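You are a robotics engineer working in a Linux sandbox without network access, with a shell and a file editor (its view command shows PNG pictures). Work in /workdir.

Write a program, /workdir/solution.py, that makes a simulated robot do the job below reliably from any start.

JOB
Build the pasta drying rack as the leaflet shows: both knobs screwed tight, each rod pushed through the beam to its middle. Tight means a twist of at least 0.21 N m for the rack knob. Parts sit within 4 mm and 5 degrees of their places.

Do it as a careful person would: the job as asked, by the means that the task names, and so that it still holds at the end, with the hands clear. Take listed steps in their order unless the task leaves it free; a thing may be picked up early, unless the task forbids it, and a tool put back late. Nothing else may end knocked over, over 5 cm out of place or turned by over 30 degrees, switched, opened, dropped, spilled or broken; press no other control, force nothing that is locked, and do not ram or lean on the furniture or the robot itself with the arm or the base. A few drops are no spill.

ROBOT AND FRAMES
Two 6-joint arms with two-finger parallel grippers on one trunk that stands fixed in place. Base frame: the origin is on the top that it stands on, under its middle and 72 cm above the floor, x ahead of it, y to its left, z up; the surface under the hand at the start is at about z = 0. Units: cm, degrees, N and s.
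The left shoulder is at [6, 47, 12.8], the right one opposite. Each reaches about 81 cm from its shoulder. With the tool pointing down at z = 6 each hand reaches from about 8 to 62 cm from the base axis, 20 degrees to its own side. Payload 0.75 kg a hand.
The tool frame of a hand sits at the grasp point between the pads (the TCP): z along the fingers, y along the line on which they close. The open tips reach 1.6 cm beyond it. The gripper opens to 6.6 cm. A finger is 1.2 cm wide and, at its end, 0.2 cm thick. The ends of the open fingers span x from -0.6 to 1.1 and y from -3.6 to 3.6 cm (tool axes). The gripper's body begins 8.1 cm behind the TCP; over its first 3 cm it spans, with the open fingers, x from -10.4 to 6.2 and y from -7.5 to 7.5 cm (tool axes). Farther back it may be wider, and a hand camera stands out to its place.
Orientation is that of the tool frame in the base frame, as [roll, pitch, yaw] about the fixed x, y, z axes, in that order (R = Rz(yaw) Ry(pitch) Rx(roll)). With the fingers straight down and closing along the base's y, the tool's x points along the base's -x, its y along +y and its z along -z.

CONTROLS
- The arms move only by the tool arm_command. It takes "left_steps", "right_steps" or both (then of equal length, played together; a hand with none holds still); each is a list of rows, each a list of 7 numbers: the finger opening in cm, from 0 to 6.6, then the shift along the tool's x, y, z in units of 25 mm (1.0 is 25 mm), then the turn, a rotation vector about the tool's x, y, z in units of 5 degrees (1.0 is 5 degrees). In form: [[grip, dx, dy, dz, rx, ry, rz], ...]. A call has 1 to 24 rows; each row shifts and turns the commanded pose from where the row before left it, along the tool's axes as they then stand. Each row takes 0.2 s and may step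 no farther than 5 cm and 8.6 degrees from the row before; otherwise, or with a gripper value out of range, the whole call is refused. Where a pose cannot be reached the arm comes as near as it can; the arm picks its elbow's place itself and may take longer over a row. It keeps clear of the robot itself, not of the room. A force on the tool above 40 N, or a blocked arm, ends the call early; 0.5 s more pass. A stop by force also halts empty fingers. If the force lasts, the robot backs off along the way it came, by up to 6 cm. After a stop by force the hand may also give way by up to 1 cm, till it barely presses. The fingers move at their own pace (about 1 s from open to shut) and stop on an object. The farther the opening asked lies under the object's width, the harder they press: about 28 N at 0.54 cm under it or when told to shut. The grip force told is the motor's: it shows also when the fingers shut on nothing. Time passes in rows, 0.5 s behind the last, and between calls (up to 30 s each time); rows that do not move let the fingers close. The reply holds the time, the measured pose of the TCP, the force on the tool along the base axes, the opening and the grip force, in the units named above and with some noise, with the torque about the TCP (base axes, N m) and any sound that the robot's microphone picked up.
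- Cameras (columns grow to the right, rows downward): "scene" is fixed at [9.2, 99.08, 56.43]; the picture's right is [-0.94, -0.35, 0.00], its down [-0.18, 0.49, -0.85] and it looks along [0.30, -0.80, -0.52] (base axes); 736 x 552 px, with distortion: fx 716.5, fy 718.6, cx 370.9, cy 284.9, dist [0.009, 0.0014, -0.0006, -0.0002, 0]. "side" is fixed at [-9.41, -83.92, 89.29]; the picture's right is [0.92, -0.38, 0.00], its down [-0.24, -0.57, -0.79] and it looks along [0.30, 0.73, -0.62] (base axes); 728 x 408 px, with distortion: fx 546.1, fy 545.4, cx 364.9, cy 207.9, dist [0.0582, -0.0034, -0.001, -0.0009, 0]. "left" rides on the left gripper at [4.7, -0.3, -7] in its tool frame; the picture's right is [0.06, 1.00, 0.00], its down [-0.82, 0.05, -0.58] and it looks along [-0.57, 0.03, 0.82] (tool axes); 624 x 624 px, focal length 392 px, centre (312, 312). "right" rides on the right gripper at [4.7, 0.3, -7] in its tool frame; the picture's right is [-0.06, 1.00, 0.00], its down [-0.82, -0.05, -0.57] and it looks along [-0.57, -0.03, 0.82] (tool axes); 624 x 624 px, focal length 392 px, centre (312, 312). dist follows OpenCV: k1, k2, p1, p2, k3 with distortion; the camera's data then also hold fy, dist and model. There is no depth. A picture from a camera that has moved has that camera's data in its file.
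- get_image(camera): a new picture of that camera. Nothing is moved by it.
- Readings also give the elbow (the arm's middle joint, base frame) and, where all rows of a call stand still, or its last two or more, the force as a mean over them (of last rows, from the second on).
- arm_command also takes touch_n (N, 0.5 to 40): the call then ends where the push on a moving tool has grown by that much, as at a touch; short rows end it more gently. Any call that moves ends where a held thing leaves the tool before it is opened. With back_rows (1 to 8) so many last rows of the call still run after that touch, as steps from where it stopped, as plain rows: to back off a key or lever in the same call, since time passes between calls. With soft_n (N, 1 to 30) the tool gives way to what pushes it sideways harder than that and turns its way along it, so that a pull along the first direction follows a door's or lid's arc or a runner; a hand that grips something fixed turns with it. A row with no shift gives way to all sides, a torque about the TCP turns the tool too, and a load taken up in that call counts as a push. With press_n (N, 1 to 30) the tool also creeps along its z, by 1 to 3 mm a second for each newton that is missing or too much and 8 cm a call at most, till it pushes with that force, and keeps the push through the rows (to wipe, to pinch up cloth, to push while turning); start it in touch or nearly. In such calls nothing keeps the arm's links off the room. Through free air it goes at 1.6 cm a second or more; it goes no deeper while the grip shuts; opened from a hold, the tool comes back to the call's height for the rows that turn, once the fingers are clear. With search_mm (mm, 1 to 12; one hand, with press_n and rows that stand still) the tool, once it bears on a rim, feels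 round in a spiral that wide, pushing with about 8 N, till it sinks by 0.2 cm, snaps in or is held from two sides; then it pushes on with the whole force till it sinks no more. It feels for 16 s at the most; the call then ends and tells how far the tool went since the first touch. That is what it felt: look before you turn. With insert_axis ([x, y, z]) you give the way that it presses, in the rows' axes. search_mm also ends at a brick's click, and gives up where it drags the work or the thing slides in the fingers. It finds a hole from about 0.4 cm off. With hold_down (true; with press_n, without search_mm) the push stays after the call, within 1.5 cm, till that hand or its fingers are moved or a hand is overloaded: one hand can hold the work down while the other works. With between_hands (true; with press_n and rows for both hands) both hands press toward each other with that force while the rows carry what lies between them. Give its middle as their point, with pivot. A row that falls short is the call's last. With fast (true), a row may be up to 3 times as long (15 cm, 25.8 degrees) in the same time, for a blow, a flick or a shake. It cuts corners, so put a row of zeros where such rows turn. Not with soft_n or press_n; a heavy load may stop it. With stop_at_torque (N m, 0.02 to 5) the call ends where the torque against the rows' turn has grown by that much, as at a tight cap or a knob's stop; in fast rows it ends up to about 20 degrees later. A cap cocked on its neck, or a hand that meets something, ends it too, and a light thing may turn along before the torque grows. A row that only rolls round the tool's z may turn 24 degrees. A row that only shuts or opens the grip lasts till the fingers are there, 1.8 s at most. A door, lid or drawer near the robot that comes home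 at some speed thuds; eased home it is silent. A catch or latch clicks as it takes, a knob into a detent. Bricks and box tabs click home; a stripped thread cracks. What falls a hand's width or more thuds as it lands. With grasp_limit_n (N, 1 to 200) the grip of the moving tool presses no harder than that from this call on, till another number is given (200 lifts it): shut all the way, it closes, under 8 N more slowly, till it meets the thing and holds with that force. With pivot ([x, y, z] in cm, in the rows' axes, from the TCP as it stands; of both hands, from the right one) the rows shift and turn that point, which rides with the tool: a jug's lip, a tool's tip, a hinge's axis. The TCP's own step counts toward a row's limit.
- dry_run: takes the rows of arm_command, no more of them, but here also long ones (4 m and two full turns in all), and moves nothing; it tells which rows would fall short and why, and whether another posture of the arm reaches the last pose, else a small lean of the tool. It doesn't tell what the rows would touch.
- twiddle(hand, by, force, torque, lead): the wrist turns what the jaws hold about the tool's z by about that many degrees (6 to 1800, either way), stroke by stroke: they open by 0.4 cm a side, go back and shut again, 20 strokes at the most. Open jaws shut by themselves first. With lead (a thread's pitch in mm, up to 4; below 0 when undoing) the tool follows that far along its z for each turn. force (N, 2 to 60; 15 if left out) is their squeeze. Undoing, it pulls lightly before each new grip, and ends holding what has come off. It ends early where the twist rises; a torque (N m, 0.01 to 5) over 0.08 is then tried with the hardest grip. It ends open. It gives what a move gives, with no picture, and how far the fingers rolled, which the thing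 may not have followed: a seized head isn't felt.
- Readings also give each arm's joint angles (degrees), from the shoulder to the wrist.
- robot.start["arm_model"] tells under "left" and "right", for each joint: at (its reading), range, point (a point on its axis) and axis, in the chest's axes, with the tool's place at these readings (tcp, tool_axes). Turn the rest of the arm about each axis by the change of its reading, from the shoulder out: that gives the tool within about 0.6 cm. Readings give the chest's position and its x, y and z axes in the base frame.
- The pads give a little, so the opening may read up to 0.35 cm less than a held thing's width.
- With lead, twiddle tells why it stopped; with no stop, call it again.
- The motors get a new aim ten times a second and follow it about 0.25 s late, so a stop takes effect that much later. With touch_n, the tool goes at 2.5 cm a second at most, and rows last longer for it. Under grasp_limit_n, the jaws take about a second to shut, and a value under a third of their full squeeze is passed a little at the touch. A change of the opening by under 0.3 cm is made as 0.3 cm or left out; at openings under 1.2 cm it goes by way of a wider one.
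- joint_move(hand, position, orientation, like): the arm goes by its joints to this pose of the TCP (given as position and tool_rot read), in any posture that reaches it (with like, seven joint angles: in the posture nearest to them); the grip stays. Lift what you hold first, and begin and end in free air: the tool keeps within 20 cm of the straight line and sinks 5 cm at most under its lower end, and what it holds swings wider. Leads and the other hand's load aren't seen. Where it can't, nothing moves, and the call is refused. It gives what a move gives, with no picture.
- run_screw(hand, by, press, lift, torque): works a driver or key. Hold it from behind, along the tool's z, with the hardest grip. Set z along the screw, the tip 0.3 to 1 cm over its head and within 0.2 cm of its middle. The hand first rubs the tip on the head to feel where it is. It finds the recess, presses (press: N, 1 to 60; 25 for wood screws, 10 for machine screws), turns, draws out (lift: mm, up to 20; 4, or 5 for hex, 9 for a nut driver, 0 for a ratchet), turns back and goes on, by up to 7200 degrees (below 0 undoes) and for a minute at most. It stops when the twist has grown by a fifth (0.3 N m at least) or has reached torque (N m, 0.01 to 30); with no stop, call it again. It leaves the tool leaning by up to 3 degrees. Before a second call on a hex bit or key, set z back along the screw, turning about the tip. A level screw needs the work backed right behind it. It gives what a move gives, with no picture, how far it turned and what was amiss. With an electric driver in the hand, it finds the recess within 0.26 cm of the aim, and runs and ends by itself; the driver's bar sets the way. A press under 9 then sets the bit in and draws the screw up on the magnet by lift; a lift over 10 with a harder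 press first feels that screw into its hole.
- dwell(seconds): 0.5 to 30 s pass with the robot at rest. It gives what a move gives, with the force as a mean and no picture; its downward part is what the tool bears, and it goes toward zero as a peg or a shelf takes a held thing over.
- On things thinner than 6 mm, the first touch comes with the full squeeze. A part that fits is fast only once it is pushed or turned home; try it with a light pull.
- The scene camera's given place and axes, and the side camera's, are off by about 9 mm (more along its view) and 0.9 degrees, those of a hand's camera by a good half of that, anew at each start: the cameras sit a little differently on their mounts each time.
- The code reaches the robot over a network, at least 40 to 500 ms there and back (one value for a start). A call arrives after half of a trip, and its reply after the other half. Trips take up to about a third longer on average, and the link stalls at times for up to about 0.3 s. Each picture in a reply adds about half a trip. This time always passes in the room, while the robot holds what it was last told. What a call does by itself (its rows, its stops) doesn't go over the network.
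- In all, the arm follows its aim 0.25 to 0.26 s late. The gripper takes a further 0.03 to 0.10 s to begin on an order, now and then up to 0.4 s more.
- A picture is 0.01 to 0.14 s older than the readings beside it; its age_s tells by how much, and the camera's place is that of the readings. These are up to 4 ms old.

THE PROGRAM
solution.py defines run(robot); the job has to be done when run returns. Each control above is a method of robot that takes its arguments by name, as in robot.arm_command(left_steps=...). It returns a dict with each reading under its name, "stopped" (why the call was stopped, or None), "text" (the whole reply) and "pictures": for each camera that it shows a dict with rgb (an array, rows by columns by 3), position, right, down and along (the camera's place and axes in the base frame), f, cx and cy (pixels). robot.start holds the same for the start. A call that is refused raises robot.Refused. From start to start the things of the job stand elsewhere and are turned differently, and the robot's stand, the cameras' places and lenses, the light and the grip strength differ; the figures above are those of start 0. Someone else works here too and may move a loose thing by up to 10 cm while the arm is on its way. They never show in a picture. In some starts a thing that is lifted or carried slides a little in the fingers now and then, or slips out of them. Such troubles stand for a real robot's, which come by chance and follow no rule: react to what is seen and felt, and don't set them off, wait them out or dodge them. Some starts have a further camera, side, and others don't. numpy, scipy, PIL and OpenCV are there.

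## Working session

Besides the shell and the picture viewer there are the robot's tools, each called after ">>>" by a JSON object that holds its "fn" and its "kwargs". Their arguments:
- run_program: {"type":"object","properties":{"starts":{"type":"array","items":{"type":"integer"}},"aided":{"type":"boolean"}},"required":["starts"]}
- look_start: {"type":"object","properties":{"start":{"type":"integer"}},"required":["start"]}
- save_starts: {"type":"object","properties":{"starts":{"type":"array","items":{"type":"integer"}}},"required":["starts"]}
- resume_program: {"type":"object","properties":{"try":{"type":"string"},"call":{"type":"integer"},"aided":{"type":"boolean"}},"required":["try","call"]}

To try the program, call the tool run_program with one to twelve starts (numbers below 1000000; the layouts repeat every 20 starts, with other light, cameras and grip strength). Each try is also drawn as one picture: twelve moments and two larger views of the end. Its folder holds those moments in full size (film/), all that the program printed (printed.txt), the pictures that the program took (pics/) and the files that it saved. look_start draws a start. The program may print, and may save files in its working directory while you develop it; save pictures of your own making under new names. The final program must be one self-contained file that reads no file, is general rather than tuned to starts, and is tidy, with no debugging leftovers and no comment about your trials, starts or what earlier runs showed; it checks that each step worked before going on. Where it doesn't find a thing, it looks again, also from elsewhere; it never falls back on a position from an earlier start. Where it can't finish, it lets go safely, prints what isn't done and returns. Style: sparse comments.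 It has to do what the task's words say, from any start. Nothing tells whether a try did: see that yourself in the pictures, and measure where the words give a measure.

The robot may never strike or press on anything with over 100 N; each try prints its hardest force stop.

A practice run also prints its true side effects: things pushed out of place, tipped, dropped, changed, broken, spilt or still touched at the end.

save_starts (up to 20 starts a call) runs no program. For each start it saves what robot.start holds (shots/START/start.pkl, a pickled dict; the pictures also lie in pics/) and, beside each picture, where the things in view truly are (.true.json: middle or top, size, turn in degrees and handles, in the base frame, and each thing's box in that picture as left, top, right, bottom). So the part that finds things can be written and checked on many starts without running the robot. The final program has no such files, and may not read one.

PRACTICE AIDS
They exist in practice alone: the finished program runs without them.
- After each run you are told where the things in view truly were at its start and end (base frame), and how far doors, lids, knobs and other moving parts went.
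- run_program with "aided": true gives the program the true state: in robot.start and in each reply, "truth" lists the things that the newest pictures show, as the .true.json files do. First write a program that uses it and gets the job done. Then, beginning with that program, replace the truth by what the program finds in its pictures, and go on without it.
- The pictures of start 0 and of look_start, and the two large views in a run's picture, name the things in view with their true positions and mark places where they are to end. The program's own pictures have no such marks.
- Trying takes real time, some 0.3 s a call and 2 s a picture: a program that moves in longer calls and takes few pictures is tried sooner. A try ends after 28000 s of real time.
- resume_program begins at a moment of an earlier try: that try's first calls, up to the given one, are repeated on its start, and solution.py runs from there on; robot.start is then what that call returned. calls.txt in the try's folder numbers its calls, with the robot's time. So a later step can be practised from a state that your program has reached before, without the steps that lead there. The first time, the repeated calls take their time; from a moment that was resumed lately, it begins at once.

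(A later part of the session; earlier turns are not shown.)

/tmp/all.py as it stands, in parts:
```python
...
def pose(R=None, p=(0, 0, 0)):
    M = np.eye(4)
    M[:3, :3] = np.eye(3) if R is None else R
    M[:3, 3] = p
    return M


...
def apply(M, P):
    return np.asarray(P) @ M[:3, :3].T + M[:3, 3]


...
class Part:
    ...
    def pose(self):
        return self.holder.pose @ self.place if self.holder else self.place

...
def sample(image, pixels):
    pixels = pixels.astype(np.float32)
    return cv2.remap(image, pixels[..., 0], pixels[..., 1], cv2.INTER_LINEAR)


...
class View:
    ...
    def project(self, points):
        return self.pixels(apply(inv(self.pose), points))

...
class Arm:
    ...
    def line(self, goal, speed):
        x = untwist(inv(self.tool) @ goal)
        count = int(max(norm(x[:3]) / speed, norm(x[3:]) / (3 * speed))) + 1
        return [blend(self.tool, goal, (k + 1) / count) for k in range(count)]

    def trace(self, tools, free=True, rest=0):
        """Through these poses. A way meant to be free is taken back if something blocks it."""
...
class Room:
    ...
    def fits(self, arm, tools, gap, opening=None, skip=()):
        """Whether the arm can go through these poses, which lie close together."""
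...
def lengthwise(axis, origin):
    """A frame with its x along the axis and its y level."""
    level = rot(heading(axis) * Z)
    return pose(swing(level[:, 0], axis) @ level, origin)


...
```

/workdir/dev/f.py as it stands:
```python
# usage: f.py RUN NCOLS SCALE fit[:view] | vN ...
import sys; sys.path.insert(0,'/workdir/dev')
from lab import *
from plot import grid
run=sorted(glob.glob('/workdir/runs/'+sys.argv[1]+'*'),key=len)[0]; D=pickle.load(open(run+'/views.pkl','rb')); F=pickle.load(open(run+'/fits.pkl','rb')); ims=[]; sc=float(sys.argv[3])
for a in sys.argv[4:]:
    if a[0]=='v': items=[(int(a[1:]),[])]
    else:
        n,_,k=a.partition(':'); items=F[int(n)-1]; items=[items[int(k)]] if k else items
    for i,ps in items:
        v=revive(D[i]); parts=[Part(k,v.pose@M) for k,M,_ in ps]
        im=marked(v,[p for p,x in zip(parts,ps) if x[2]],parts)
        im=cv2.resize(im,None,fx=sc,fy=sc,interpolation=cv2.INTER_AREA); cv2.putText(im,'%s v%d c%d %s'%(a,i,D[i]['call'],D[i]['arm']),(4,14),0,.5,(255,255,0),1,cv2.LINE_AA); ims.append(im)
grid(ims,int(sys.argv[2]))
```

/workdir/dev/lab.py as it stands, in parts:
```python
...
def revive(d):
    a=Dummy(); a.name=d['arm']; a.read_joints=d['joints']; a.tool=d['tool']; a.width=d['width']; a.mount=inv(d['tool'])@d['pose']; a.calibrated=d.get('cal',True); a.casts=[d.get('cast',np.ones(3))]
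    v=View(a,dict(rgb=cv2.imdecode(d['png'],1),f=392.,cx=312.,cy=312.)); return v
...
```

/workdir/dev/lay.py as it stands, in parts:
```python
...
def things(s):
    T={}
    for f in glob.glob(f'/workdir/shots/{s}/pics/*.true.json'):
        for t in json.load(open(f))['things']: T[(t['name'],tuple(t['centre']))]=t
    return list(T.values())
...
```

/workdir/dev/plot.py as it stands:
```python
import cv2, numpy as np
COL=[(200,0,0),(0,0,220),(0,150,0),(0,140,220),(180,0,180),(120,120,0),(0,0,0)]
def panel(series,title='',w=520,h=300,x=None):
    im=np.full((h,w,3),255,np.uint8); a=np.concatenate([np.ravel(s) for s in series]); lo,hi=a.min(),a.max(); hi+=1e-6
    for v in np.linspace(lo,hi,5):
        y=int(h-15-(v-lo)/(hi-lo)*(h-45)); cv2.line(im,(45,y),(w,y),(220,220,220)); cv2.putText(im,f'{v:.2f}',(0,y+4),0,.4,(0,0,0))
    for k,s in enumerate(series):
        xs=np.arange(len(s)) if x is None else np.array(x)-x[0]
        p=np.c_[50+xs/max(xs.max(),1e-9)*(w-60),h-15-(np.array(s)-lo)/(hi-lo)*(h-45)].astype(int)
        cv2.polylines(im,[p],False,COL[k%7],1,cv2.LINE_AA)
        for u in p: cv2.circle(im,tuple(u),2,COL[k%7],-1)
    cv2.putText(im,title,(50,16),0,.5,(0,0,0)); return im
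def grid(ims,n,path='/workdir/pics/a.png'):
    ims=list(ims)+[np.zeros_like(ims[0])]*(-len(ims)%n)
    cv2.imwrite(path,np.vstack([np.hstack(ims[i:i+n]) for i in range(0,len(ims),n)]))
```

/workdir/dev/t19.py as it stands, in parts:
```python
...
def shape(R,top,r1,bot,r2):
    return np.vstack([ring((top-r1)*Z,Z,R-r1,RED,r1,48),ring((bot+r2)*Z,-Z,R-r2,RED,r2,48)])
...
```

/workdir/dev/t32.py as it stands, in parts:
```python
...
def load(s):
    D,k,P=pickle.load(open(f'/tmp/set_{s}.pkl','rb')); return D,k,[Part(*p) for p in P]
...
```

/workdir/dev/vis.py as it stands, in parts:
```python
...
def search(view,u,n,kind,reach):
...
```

```bash
cd /workdir; grep -B4 -A2 "blocked" runs/047_start42/printed.txt | cut -c1-140 | sed -n '1,8p;26,34p'; cd dev; python f.py 047_start42 3 .7 326 327 693 694 v0 >/dev/null; python - <<'E'
import cv2,subprocess,numpy as np
a=cv2.imread('/workdir/pics/a.png'); cv2.imwrite('/workdir/pics/b.png',a)
E
cat ../shots/2/pics/000_right.true.json | head -c 1500
```

```text
f326   locate rod 0.98 125 [ 0.03  0.05  0.   -0.    0.    0.02] 0.06
f327   locate rod 1.0 66 [-0.1  -0.06 -0.01 -0.    0.01  0.06] 0.07
STOPPED arm_command 729 stopped in row 6 (right hand): the force on the tool passed its limit at 45 N (t
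f327   stop right False 1.8 6 [0.23 0.06 1.61]
f327   blocked 7.19 [-0.16  0.15 -1.25 -0.66 -0.57  0.83]
rod 4: something blocks the right hand
f327   anchor right True [ 0.31 -0.3   0.78  0.94  1.04  0.05]
--
## rod 7
f693   locate rod 1.0 141 [ 0.04  0.12 -0.03  0.    0.    0.19] 0.06
f694   locate rod 0.99 65 [ 0.01 -0.05  0.01 -0.   -0.   -0.09] 0.07
f694   blocked 26.94 [ 0.21 -0.11 -0.3   0.4   0.49  0.03]
rod 7: something blocks the right hand
f695   base 0.92 [-0.02  0.03  0.03  0.12  0.03 -0.12]
--
f700   beam 0.87 123 [-0.01  0.01 -0.01 -0.02 -0.13  0.11]
f711   inspect rod -10.8 38 0.32 0.15 [-2.64  0.06  0.09  0.   -1.88  1.12]
{"time_s": 0.0, "things": [{"name": "drying rack base", "centre": [33.2, 10.2, 1.3], "size": [32.0, 11.0, 2.6], "yaw": -94.0, "tilt": 0, "foot_top_z": [0.0, 2.6], "box": [309, 0, 624, 172]}, {"name": "drilled beam", "centre": [45.9, 9.3, 1.4], "size": [32.0, 2.8, 2.8], "yaw": -94.0, "tilt": 0, "foot_top_z": [0.0, 2.8], "box": [308, 234, 624, 283]}, {"name": "rack post", "centre": [34.0, 41.8, 1.1], "size": [2.2, 2.2, 25.9], "yaw": -95.0, "tilt": 90, "foot_top_z": [0.0, 2.2]}, {"name": "rack post", "centre": [29.5, 33.2, 1.1], "size": [2.2, 2.2, 25.9], "yaw": -96.0, "tilt": 90, "foot_top_z": [0.0, 2.2]}, {"name": "drying rod", "centre": [31.9, -10.5, 1.7], "size": [1.0, 24.0, 1.0], "yaw": -97.0, "tilt": 11, "foot_top_z": [1.1, 2.3], "box": [217, 0, 245, 254]}, {"name": "drying rod", "centre": [30.7, -14.4, 1.7], "size": [1.0, 24.0, 1.0], "yaw": -97.0, "tilt": 11, "foot_top_z": [1.1, 2.3], "box": [143, 0, 192, 242]}, {"name": "drying rod", "centre": [30.7, -18.4, 1.7], "size": [1.0, 24.0, 1.0], "yaw": -97.0, "tilt": 11, "foot_top_z": [1.1, 2.3], "box": [69, 0, 140, 245]}, {"name": "drying rod", "centre": [30.5, -22.4, 1.7], "size": [1.0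, 24.0, 1.0], "yaw": -97.0, "tilt": 11, "foot_top_z": [1.1, 2.3], "box": [0, 0, 89, 246]}, {"name": "drying rod", "centre": [29.3, -26.3, 1.7], "size": [1.0, 24.0, 1.0], "yaw": -97.0, "tilt": 11, "foot_top_z": [1.1, 2.3], "box": [0, 145, 33, 234]}, {"name": "drying rod", "centre": [29.0, -30.3, 1.7], "size": [1.0, 24.0, 1.0], "yaw": -97.0, "tilt"
```

View /workdir/pics/a.png

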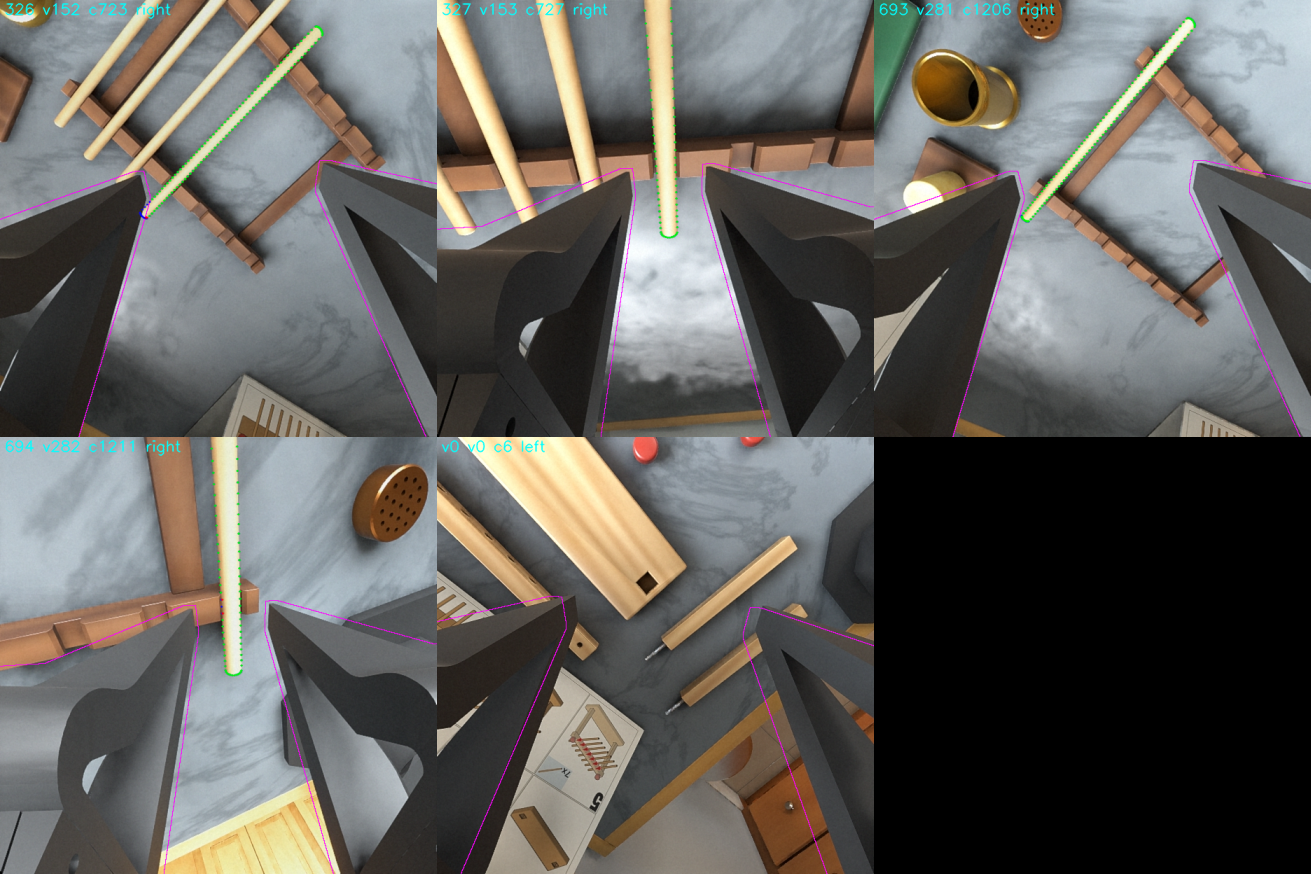

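```bash
cd /workdir/dev; cat > t41.py <<'E'
from t32 import *
from lay import things
from plot import grid
for s in(2,3,13):
    T=things(s); r=[t for t in T if t['name']=='rod rest']
    if r:
        r=r[0]; F=pose(rot((r['yaw']+90)*Z),r['centre']); print(r['size'],r['foot_top_z'],np.array([apply(inv(F),t['centre'])[:2] for t in T if t['name']=='drying rod']).T)
run='/workdir/runs/047_start42'; D=pickle.load(open(run+'/views.pkl','rb')); Fi=pickle.load(open(run+'/fits.pkl','rb'))
ims=[]
for n in(693,694):
    vi,ps=Fi[n-1][0]; v=revive(D[vi]); rod=[v.pose@M for k,M,f in ps if f][0]; F=lengthwise(rod[:3,0]*np.sign(rod[0,0]),rod[:3,3]*[1,1,0]); print(v.pose[:3,3],apply(inv(F),v.pose[:3,3]))
    for z in(1.0,2.0):
        g=np.stack(np.meshgrid(np.arange(-13,13,.04),np.arange(7,-4,-.04)),-1); px=v.project(apply(F,np.dstack([g,np.full(g.shape[:2],z)])))
        im=sample(v.rgb[:,:,::-1].copy(),px)
        for x in range(-12,13): cv2.line(im,(int((x+13)*25),0),(int((x+13)*25),275),(255,0,0) if x%5 else (0,0,255),1)
        for y in range(-3,7): cv2.line(im,(0,int((7-y)*25)),(650,int((7-y)*25)),(255,0,0) if y%5 else (0,0,255),1)
        ims.append(im)
cv2.imwrite('/workdir/pics/a.png',np.vstack([np.hstack(ims[:2]),np.hstack(ims[2:])]))
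E
python t41.py
```

```text
[27.0, 17.4, 1.9] [0.0, 1.9] [[  0.42  -0.29   0.2    0.48  -0.23  -0.04  -0.56]
 [ 12.14   8.12   4.15   0.16  -3.86  -7.86 -11.86]]
[27.0, 17.4, 1.9] [0.0, 1.9] [[  0.21  -0.43   0.02   0.48  -0.26  -0.    -0.55]
 [ 12.15   8.12   4.14   0.17  -3.87  -7.88 -11.89]]
[27.0, 17.4, 1.9] [0.0, 1.9] [[  0.4  -0.3   0.2   0.5  -0.2   0.   -0.6]
 [ 12.1   8.1   4.1   0.1  -3.9  -7.9 -11.9]]
[ 28.71 -35.75  29.62] [ 0.16 -1.57 29.62]
[ 27.9  -29.29  14.38] [-1.36  4.81 14.38]
```

View /workdir/pics/a.png

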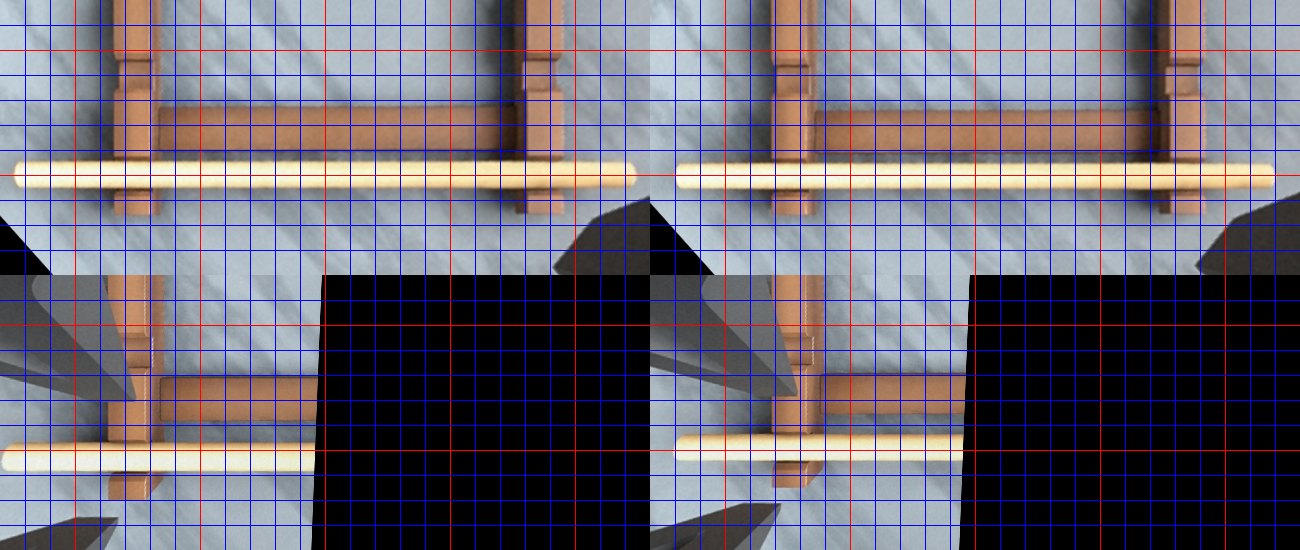

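```bash
cd /workdir; for s in 40 41 42 43 44 45 46 47 48 50 51 52; do echo "-- $s"; grep -h "stroke" runs/047_start$s/printed.txt | sed 's/.*stroke//' | cut -c1-190; done; grep -h "inspect knob" runs/047*/printed.txt | awk '{print $6,$7}' | sort -n | head -4; grep -h "inspect knob" runs/047*/printed.txt | sed 's/.*\[//' | awk '{print $3}' | sort -n | tr '\n' ' '
```

```text
-- 40
 6 [-0.07 -0.01 -0.02 -0.03 -0.04 -0.05] [0.   0.02 0.11 0.17 0.17 0.2  0.22 0.24 0.27 0.19]
 7 [-0.07 -0.01 -0.02 -0.03 -0.04 -0.05] [0.   0.17 0.16 0.05]
 8 [-0.07 -0.01 -0.02 -0.03 -0.04 -0.05] [0.   0.03 0.02 0.1  0.13 0.19 0.05]
 7 [-0.02 -0.06 -0.01 -0.03 -0.04 -0.05 -0.04] [0.   0.09 0.1  0.16 0.17 0.22 0.3  0.21]
-- 41
 6 [-0.07 -0.05 -0.07  0.03 -0.02 -0.  ] [0.   0.13 0.17 0.12 0.07]
 7 [-0.07 -0.05 -0.07  0.03 -0.02 -0.  ] [0.   0.27 0.27 0.24 0.21 0.14]
 8 [-0.07 -0.05 -0.07  0.03 -0.02 -0.  ] [0.   0.13 0.31 0.32]
 6 [-0.08 -0.02 -0.05 -0.   -0.02 -0.05] [0.   0.07 0.1  0.15 0.14 0.17 0.23 0.24 0.27 0.26 0.35]
-- 42
 6 [-0.02 -0.06 -0.03 -0.07 -0.04 -0.02] [0.   0.17 0.26 0.24 0.27 0.33]
 6 [-0.01 -0.06 -0.05 -0.04 -0.03 -0.05] [0.   0.01 0.13 0.13 0.2  0.15 0.24 0.26 0.27 0.34]
-- 43
 6 [ 0.02 -0.05 -0.01 -0.05 -0.01 -0.02] [0.   0.15 0.19 0.27 0.27 0.22 0.17]
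 7 [ 0.02 -0.05 -0.01 -0.05 -0.01 -0.02] [0.   0.28 0.36]
 6 [-0.04 -0.05 -0.01  0.02 -0.02 -0.04] [0.   0.12 0.13 0.17 0.2  0.29 0.25 0.36]
-- 44
 6 [-0.   -0.02 -0.05 -0.02 -0.03 -0.03] [0.   0.16 0.09 0.13 0.05]
 7 [-0.   -0.02 -0.05 -0.02 -0.03 -0.03] [0.   0.26 0.3  0.26 0.2 ]
 6 [-0.04 -0.07 -0.06 -0.02 -0.08  0.  ] [0.   0.02 0.06 0.08 0.11 0.15 0.15 0.23 0.27 0.31 0.29 0.32 0.31 0.24]
-- 45
 6 [-0.03 -0.04 -0.04 -0.02 -0.08 -0.01] [0.   0.04 0.05 0.06 0.09 0.16 0.19 0.21 0.23 0.3  0.33]
 6 [-0.02 -0.07 -0.03 -0.06 -0.03 -0.03] [0.   0.12 0.11 0.09 0.04]
 7 [-0.02 -0.07 -0.03 -0.06 -0.03 -0.03] [0.   0.27 0.31 0.23]
-- 46
 6 [-0.06 -0.06 -0.05 -0.03 -0.01 -0.06] [0.   0.13 0.18 0.19 0.21 0.23 0.24 0.33]
 6 [-0.06 -0.02 -0.05  0.   -0.01 -0.03] [0.   0.17 0.03]
 7 [-0.06 -0.02 -0.05  0.   -0.01 -0.03] [0.   0.19 0.13 0.1 ]
 8 [-0.06 -0.02 -0.05  0.   -0.01 -0.03] [0.   0.39]
-- 47
 7 [-0.02 -0.02 -0.05 -0.02 -0.05 -0.01 -0.03] [0.   0.   0.03 0.12 0.16 0.21 0.23 0.24 0.25 0.3  0.31 0.35]
 6 [-0.06 -0.01 -0.02 -0.04 -0.06 -0.03] [0.   0.09 0.1  0.06 0.08 0.15 0.16 0.21 0.25 0.25 0.34]
-- 48
 6 [-0.06 -0.05 -0.01 -0.01 -0.03 -0.05] [0.   0.2  0.23 0.18 0.06]
 7 [-0.06 -0.05 -0.01 -0.01 -0.03 -0.05] [0.   0.22 0.3  0.24 0.02]
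 6 [-0.03 -0.   -0.03 -0.1  -0.04 -0.07] [0.   0.1  0.18 0.15 0.06]
 7 [-0.03 -0.   -0.03 -0.1  -0.04 -0.07] [0.   0.19 0.23 0.26 0.23 0.15]
 8 [-0.03 -0.   -0.03 -0.1  -0.04 -0.07] [0.   0.23 0.3  0.33]
-- 50
 6 [-0.03 -0.03 -0.01 -0.04 -0.05 -0.03] [0.   0.07 0.1  0.03]
 7 [-0.03 -0.03 -0.01 -0.04 -0.05 -0.03] [0.   0.2  0.16 0.16 0.08]
 8 [-0.03 -0.03 -0.01 -0.04 -0.05 -0.03] [0.   0.28 0.26 0.18]
 9 [-0.03 -0.03 -0.01 -0.04 -0.05 -0.03] [0.   0.2  0.31 0.32 0.23]
 6 [-0.02 -0.04 -0.02 -0.08 -0.03 -0.03] [0.   0.04 0.02 0.05 0.07 0.03 0.05 0.07 0.07]
 7 [-0.02 -0.04 -0.02 -0.08 -0.03 -0.03] [0.   0.08 0.07 0.18 0.15 0.17 0.17 0.15]
 8 [-0.02 -0.04 -0.02 -0.08 -0.03 -0.03] [0.   0.16 0.15 0.16 0.16 0.23 0.22 0.25 0.24 0.21 0.14]
 9 [-0.02 -0.04 -0.02 -0.08 -0.03 -0.03] [0.   0.08 0.02 0.06 0.02 0.06]
 10 [-0.02 -0.04 -0.02 -0.08 -0.03 -0.03] [0.   0.11 0.01]
 11 [-0.02 -0.04 -0.02 -0.08 -0.03 -0.03] [0.   0.11 0.01]
 12 [-0.02 -0.04 -0.02 -0.08 -0.03 -0.03] [0.   0.01 0.05 0.07 0.01 0.13 0.13 0.2  0.17 0.02]
-- 51
 6 [-0.04 -0.05 -0.06 -0.02 -0.07 -0.04] [0.   0.06 0.02 0.08 0.12 0.09 0.13 0.14 0.22 0.22 0.26 0.29 0.33]
 6 [-0.02 -0.03 -0.05 -0.06 -0.04 -0.  ] [0.   0.12 0.12 0.15 0.11 0.07]
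 7 [-0.02 -0.03 -0.05 -0.06 -0.04 -0.  ] [0.   0.19 0.24 0.34]
-- 52
 6 [-0.06 -0.04 -0.02 -0.06 -0.06 -0.02] [0.   0.03 0.1  0.12 0.13 0.17 0.25 0.27 0.33]
 6 [-0.05 -0.05 -0.04 -0.06 -0.01 -0.05] [0.   0.01 0.   0.04 0.03 0.   0.01 0.08 0.06 0.07 0.14 0.17 0.17 0.24 0.26 0.28 0.33]
0.0 0.5
0.55 0.06
0.56 0.06
0.58 0.06
-0.2 -0.2 -0.19 -0.18 -0.17 -0.16 -0.14 -0.14 -0.14 -0.13 -0.13 -0.12 -0.12 -0.12 -0.11 -0.11 -0.11 -0.1 -0.09 -0.08 -0.08 -0.08 -0.08 -0.05 0. 
```

```bash
cd /workdir; grep -E "checkpoint c[67]" runs/047_start50/printed.txt; python - <<'E'
import re
L=open('/workdir/runs/047_start50/trace.txt').read().split('\n')
import itertools
c6=int(re.search(r'c6 call (\d+)',open('/workdir/runs/047_start50/printed.txt').read()).group(1))
for l in L:
    if l and c6+52<int(l.split()[0])<c6+125: print(re.sub(r'\[[^\[]*$','',l))
E
```

```text
== checkpoint c6 call 376 t 722.2
== checkpoint c7 call 550 t 1001.5
429 arm l 1 846.2 [29.03, 38.97, 27.78] [23.0, -21.2, 0.0, 102.1, -4.6, 99.0, -139.0] F [1.4, 0.3, 0.6] w 4.02 0.2 
430 arm l 14 849.6 [29.06, 38.96, 27.8] [23.0, -21.2, 0.0, 102.1, -4.6, 98.9, 140.4] F [1.6, -1.2, 1.2] w 4.02 0.0 
431 arm l 2 850.7 [29.1, 39.08, 27.8] [22.6, -21.3, 0.0, 102.1, -4.6, 98.9, 140.9] F [-2.0, 0.8, -1.4] w 4.02 0.0 
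432 arm l 1 851.7 [29.1, 39.06, 27.81] [22.6, -21.2, 0.0, 102.0, -4.5, 98.9, 140.9] F [-1.5, 1.0, 0.2] w 2.89 21.5 
433 arm l 24 857.5 [29.1, 39.01, 27.78] [22.8, -20.8, 0.0, 101.8, -4.6, 99.4, -138.3] F [0.0, -0.3, 0.7] w 2.87 20.8 
434 arm l 1 858.5 [29.1, 39.01, 27.79] [22.8, -20.8, 0.0, 101.8, -4.6, 99.4, -138.6] F [-0.3, 1.9, -1.0] w 3.96 0.1 
435 arm l 14 862.0 [29.08, 39.0, 27.83] [22.7, -20.8, 0.0, 101.7, -4.4, 99.5, 140.2] F [0.0, -0.9, -0.7] w 3.96 0.0 
436 arm l 2 863.0 [29.03, 38.93, 27.77] [22.9, -20.9, 0.0, 101.8, -4.4, 99.4, 140.9] F [3.6, -1.1, 1.7] w 3.96 0.1 
437 arm l 1 864.0 [28.98, 38.92, 27.79] [23.0, -21.0, 0.0, 101.9, -4.5, 99.4, 141.1] F [2.5, -0.1, 2.6] w 2.9 21.1 
438 arm l 24 868.5 [29.03, 39.01, 27.73] [22.8, -21.2, 0.0, 102.1, -4.6, 99.1, -35.2] F [-0.8, -0.5, -0.3] w 2.9 20.9 
439 arm l 1 869.5 [29.02, 38.99, 27.73] [22.8, -21.1, 0.0, 102.1, -4.5, 99.1, -34.8] F [0.1, 0.6, 1.1] w 4.0 0.1 
440 arm l 7 871.5 [29.02, 38.97, 27.73] [22.9, -21.1, 0.0, 102.1, -4.6, 99.1, 100.8] F [1.4, -0.1, 1.5] w 4.0 0.0 
441 arm l 2 872.5 [29.15, 38.9, 27.74] [22.9, -21.2, 0.0, 102.1, -4.5, 98.6, 102.0] F [1.9, -1.9, 1.7] w 4.0 0.0 
442 arm l 1 873.9 [29.15, 38.87, 27.74] [22.8, -21.2, 0.0, 102.1, -4.2, 98.6, 101.9] F [0.5, -0.5, -0.3] w 2.83 21.3 
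443 arm l 3 875.2 [29.14, 38.87, 27.74] [22.8, -21.2, 0.0, 102.2, -4.2, 98.6, 99.7] F [1.2, -0.6, -0.5] w 2.82 21.3 
444 arm l 3 876.4 [29.13, 38.88, 27.74] [22.8, -21.2, 0.0, 102.2, -4.2, 98.6, 96.8] F [1.5, -1.1, -0.3] w 2.82 21.2 
445 arm l 3 877.7 [29.12, 38.89, 27.73] [22.8, -21.2, 0.0, 102.2, -4.2, 98.6, 93.5] F [2.0, -1.5, -0.1] w 2.82 20.9 
446 arm l 3 878.9 [29.11, 38.9, 27.72] [22.8, -21.3, 0.0, 102.3, -4.2, 98.5, 91.0] F [1.7, -1.7, 0.4] w 2.82 21.2 
447 arm l 3 880.2 [29.1, 38.9, 27.69] [22.8, -21.3, 0.0, 102.3, -4.2, 98.5, 88.0] F [2.4, -2.0, 0.3] w 2.82 21.3 
448 arm l 3 881.4 [29.09, 38.91, 27.69] [22.7, -21.4, 0.0, 102.3, -4.2, 98.5, 84.9] F [2.4, -1.9, 1.1] w 2.82 20.9 
449 arm l 3 882.6 [29.09, 38.92, 27.69] [22.7, -21.4, 0.0, 102.3, -4.2, 98.5, 81.7] F [1.1, -1.6, 0.1] w 2.82 20.8 
450 arm l 3 883.8 [29.09, 38.94, 27.69] [22.7, -21.4, 0.0, 102.4, -4.2, 98.5, 78.8] F [0.0, -1.5, -0.1] w 2.82 21.3 
451 arm l 1 884.9 [29.07, 38.94, 27.69] [22.6, -21.4, 0.0, 102.4, -4.2, 98.5, 78.1] F [0.9, -0.9, 0.2] w 4.02 0.0 
452 arm l 4 886.3 [29.08, 39.03, 27.82] [22.6, -21.7, 0.0, 102.4, -4.4, 98.3, 140.7] F [2.0, -0.6, 2.6] w 4.02 0.1 
453 arm l 3 887.5 [28.99, 39.04, 27.95] [22.7, -21.3, 0.0, 101.8, -4.4, 99.3, 141.2] F [-2.5, 1.2, -2.4] w 4.02 0.0 
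454 arm l 1 888.7 [29.02, 39.05, 27.96] [22.7, -21.3, 0.0, 101.8, -4.4, 99.2, 141.2] F [-1.1, 0.0, 0.7] w 2.86 20.6 
455 arm l 24 889.7 [29.03, 39.05, 27.96] [22.7, -21.3, 0.0, 101.8, -4.5, 99.2, 137.4] F [1.6, -1.3, 1.9] w 2.83 21.4 
456 arm l 1 890.7 [29.02, 39.04, 27.96] [22.7, -21.3, 0.0, 101.8, -4.5, 99.2, 137.7] F [-0.2, -0.4, 0.7] w 4.04 0.1 
457 arm l 2 891.8 [29.04, 39.11, 27.93] [22.5, -21.3, 0.0, 101.9, -4.5, 99.2, 101.2] F [-0.5, -0.9, 0.0] w 4.04 0.1 
458 arm l 3 893.0 [29.12, 39.03, 27.45] [22.7, -21.3, 0.0, 102.8, -4.6, 98.2, 101.1] F [0.4, -0.7, 2.3] w 4.04 0.1 
459 arm l 1 894.2 [29.11, 39.01, 27.44] [22.9, -21.3, 0.0, 102.8, -4.7, 98.2, 101.3] F [0.5, 0.8, 4.9] w 2.86 21.0 
460 arm l 3 895.4 [29.11, 39.01, 27.43] [22.8, -21.3, 0.0, 102.8, -4.6, 98.2, 99.1] F [-0.2, 0.4, 4.3] w 2.86 21.0 
461 arm l 3 896.7 [29.11, 39.01, 27.43] [22.8, -21.3, 0.0, 102.8, -4.6, 98.2, 96.1] F [-0.5, 0.2, 0.5] w 2.86 21.1 
462 arm l 3 897.9 [29.11, 39.02, 27.43] [22.8, -21.3, 0.0, 102.8, -4.6, 98.2, 92.9] F [-0.3, -0.3, 1.3] w 2.86 21.3 
463 arm l 3 899.1 [29.12, 39.02, 27.43] [22.8, -21.3, 0.0, 102.8, -4.6, 98.2, 90.6] F [-1.7, 0.4, 2.0] w 2.86 21.2 
464 arm l 3 900.3 [29.12, 39.02, 27.43] [22.8, -21.3, 0.0, 102.8, -4.6, 98.2, 87.6] F [-0.5, 0.2, 2.2] w 2.86 20.9 
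465 arm l 3 901.5 [29.12, 39.02, 27.42] [22.8, -21.3, 0.0, 102.8, -4.6, 98.2, 84.6] F [0.2, -0.1, 4.7] w 2.89 21.2 
466 arm l 3 902.8 [29.12, 39.02, 27.42] [22.8, -21.3, 0.0, 102.8, -4.6, 98.2, 81.4] F [-0.1, 0.3, 2.1] w 2.9 20.7 
467 arm l 1 903.8 [29.1, 38.98, 27.41] [23.0, -21.3, 0.0, 102.8, -4.7, 98.2, 80.4] F [1.4, 0.1, 1.0] w 4.0 0.1 
468 arm l 4 905.3 [29.1, 38.91, 27.38] [23.0, -21.2, 0.0, 102.9, -4.5, 98.2, 140.2] F [-0.7, -0.9, -1.0] w 4.0 0.1 
469 arm l 3 906.5 [28.97, 38.97, 27.62] [22.9, -21.2, 0.0, 102.4, -4.5, 98.9, 141.1] F [-2.4, 1.6, -2.1] w 4.0 0.1 
470 arm l 1 907.7 [28.96, 39.0, 27.63] [22.8, -21.2, 0.0, 102.4, -4.5, 99.0, 141.1] F [-1.1, -0.1, -0.5] w 2.9 20.7 
471 arm l 24 908.6 [28.97, 39.0, 27.64] [22.9, -21.2, 0.0, 102.4, -4.6, 99.0, 139.4] F [0.9, -0.9, 1.3] w 2.86 21.3 
472 arm l 1 909.6 [28.96, 38.99, 27.63] [22.9, -21.2, 0.0, 102.4, -4.5, 99.0, 140.0] F [0.5, -0.3, 0.5] w 3.96 0.1 
473 arm l 2 910.7 [28.97, 38.99, 27.63] [22.8, -21.2, 0.0, 102.4, -4.4, 99.0, 101.3] F [0.0, -0.8, 0.7] w 3.96 0.1 
474 arm l 2 911.7 [29.06, 39.05, 27.62] [22.6, -21.1, 0.0, 102.3, -4.5, 99.0, 101.0] F [-2.7, 0.7, -1.6] w 3.96 0.0 
475 arm l 1 912.7 [29.09, 39.04, 27.63] [22.6, -21.1, 0.0, 102.2, -4.5, 98.9, 101.1] F [-3.0, 1.3, 0.8] w 2.83 21.0 
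476 arm l 3 913.9 [29.11, 39.04, 27.63] [22.6, -21.1, 0.0, 102.2, -4.5, 98.9, 98.9] F [0.4, 0.3, 0.0] w 2.83 21.7 
477 arm l 3 915.2 [29.13, 39.04, 27.67] [22.6, -21.1, 0.0, 102.2, -4.5, 98.9, 96.3] F [-0.9, 0.5, 0.0] w 2.83 20.9 
478 arm l 3 916.4 [29.2, 39.06, 27.64] [22.4, -20.9, 0.0, 102.1, -4.4, 98.8, 93.3] F [-0.9, -0.6, -0.3] w 2.83 20.9 
479 arm l 3 917.6 [29.24, 39.06, 27.65] [22.4, -20.9, 0.0, 102.1, -4.4, 98.8, 90.2] F [-1.2, 0.1, -0.3] w 2.83 20.9 
480 arm l 3 918.8 [29.24, 39.07, 27.65] [22.2, -20.9, 0.0, 102.1, -4.2, 98.7, 87.3] F [-2.3, -1.3, 0.2] w 2.83 20.8 
481 arm l 3 920.0 [29.24, 39.06, 27.65] [22.3, -20.9, 0.0, 102.0, -4.2, 98.7, 84.4] F [-4.2, 0.0, -0.3] w 2.83 21.5 
482 arm l 3 921.3 [29.25, 39.04, 27.66] [22.4, -20.9, 0.0, 102.0, -4.4, 98.7, 82.0] F [-1.5, -0.4, -0.8] w 2.83 20.8 
483 arm l 3 922.5 [29.27, 38.98, 27.64] [22.4, -20.9, 0.0, 102.0, -4.1, 98.7, 78.4] F [-2.0, -1.1, 0.8] w 2.87 21.3 
484 arm l 3 923.7 [29.26, 38.93, 27.64] [22.5, -20.8, 0.0, 102.0, -4.2, 98.7, 75.6] F [-0.9, -1.2, -0.3] w 2.89 21.3 
485 arm l 3 924.9 [29.26, 38.91, 27.67] [22.6, -20.8, 0.0, 102.0, -4.2, 98.7, 72.3] F [-0.7, -2.4, 0.4] w 2.89 21.1 
486 arm l 1 926.0 [29.3, 39.01, 27.67] [22.6, -20.8, 0.0, 102.0, -4.6, 98.7, 71.3] F [-1.0, 0.4, -1.7] w 3.99 0.0 
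487 arm l 4 927.4 [29.33, 39.0, 27.68] [22.5, -20.8, 0.0, 101.9, -4.5, 98.6, 140.6] F [0.5, -0.4, 0.2] w 3.99 0.0 
488 arm l 2 928.4 [29.09, 38.92, 27.76] [22.9, -21.2, 0.0, 102.2, -4.5, 98.7, 141.1] F [2.8, -0.8, 0.9] w 3.99 0.0 
489 arm l 1 929.6 [29.09, 38.97, 27.76] [22.8, -21.3, 0.0, 102.2, -4.5, 98.7, 141.1] F [1.9, -2.0, 0.3] w 2.85 20.7 
490 arm l 24 930.6 [29.02, 38.85, 27.69] [22.9, -21.3, 0.0, 102.2, -4.2, 98.8, 139.6] F [1.2, -0.6, 0.2] w 2.83 20.8 
491 arm l 1 931.6 [29.08, 38.96, 27.71] [22.9, -21.3, 0.0, 102.2, -4.6, 98.8, 140.6] F [1.6, -0.6, 0.3] w 4.02 0.0 
492 arm l 2 932.6 [29.08, 38.99, 27.71] [22.8, -21.3, 0.0, 102.2, -4.5, 98.8, 101.2] F [0.2, 0.0, -0.4] w 4.02 0.1 
493 arm l 2 933.6 [29.12, 39.01, 27.65] [22.7, -21.1, 0.0, 102.2, -4.6, 98.8, 101.1] F [0.4, -0.5, 1.2] w 4.02 0.0 
494 arm l 1 934.7 [29.16, 39.08, 27.58] [22.6, -21.0, 0.0, 102.3, -4.6, 98.8, 101.0] F [0.7, -1.1, 1.6] w 2.9 21.5 
495 arm l 3 935.9 [29.16, 39.1, 27.56] [22.6, -21.0, 0.0, 102.3, -4.6, 98.8, 98.8] F [-0.1, -0.7, 3.3] w 2.9 21.8 
496 arm l 3 937.1 [29.16, 39.12, 27.55] [22.5, -21.0, 0.0, 102.3, -4.6, 98.8, 95.5] F [0.8, -0.5, 2.4] w 2.89 21.0 
497 arm l 3 938.3 [29.14, 39.11, 27.55] [22.6, -21.0, 0.0, 102.3, -4.7, 98.9, 92.3] F [1.3, -0.7, 3.8] w 2.85 20.6 
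498 arm l 3 939.5 [29.14, 39.12, 27.55] [22.6, -21.0, 0.0, 102.3, -4.6, 98.9, 89.3] F [-1.8, -0.3, 1.2] w 2.83 21.2 
499 arm l 3 940.8 [29.15, 39.14, 27.55] [22.5, -21.0, 0.0, 102.3, -4.7, 98.9, 86.9] F [0.2, 0.0, 1.8] w 2.82 21.3 
500 arm l 1 941.8 [29.16, 39.17, 27.55] [22.6, -21.0, 0.0, 102.3, -4.8, 98.9, 86.1] F [1.1, -0.1, 0.9] w 4.02 0.1 
```

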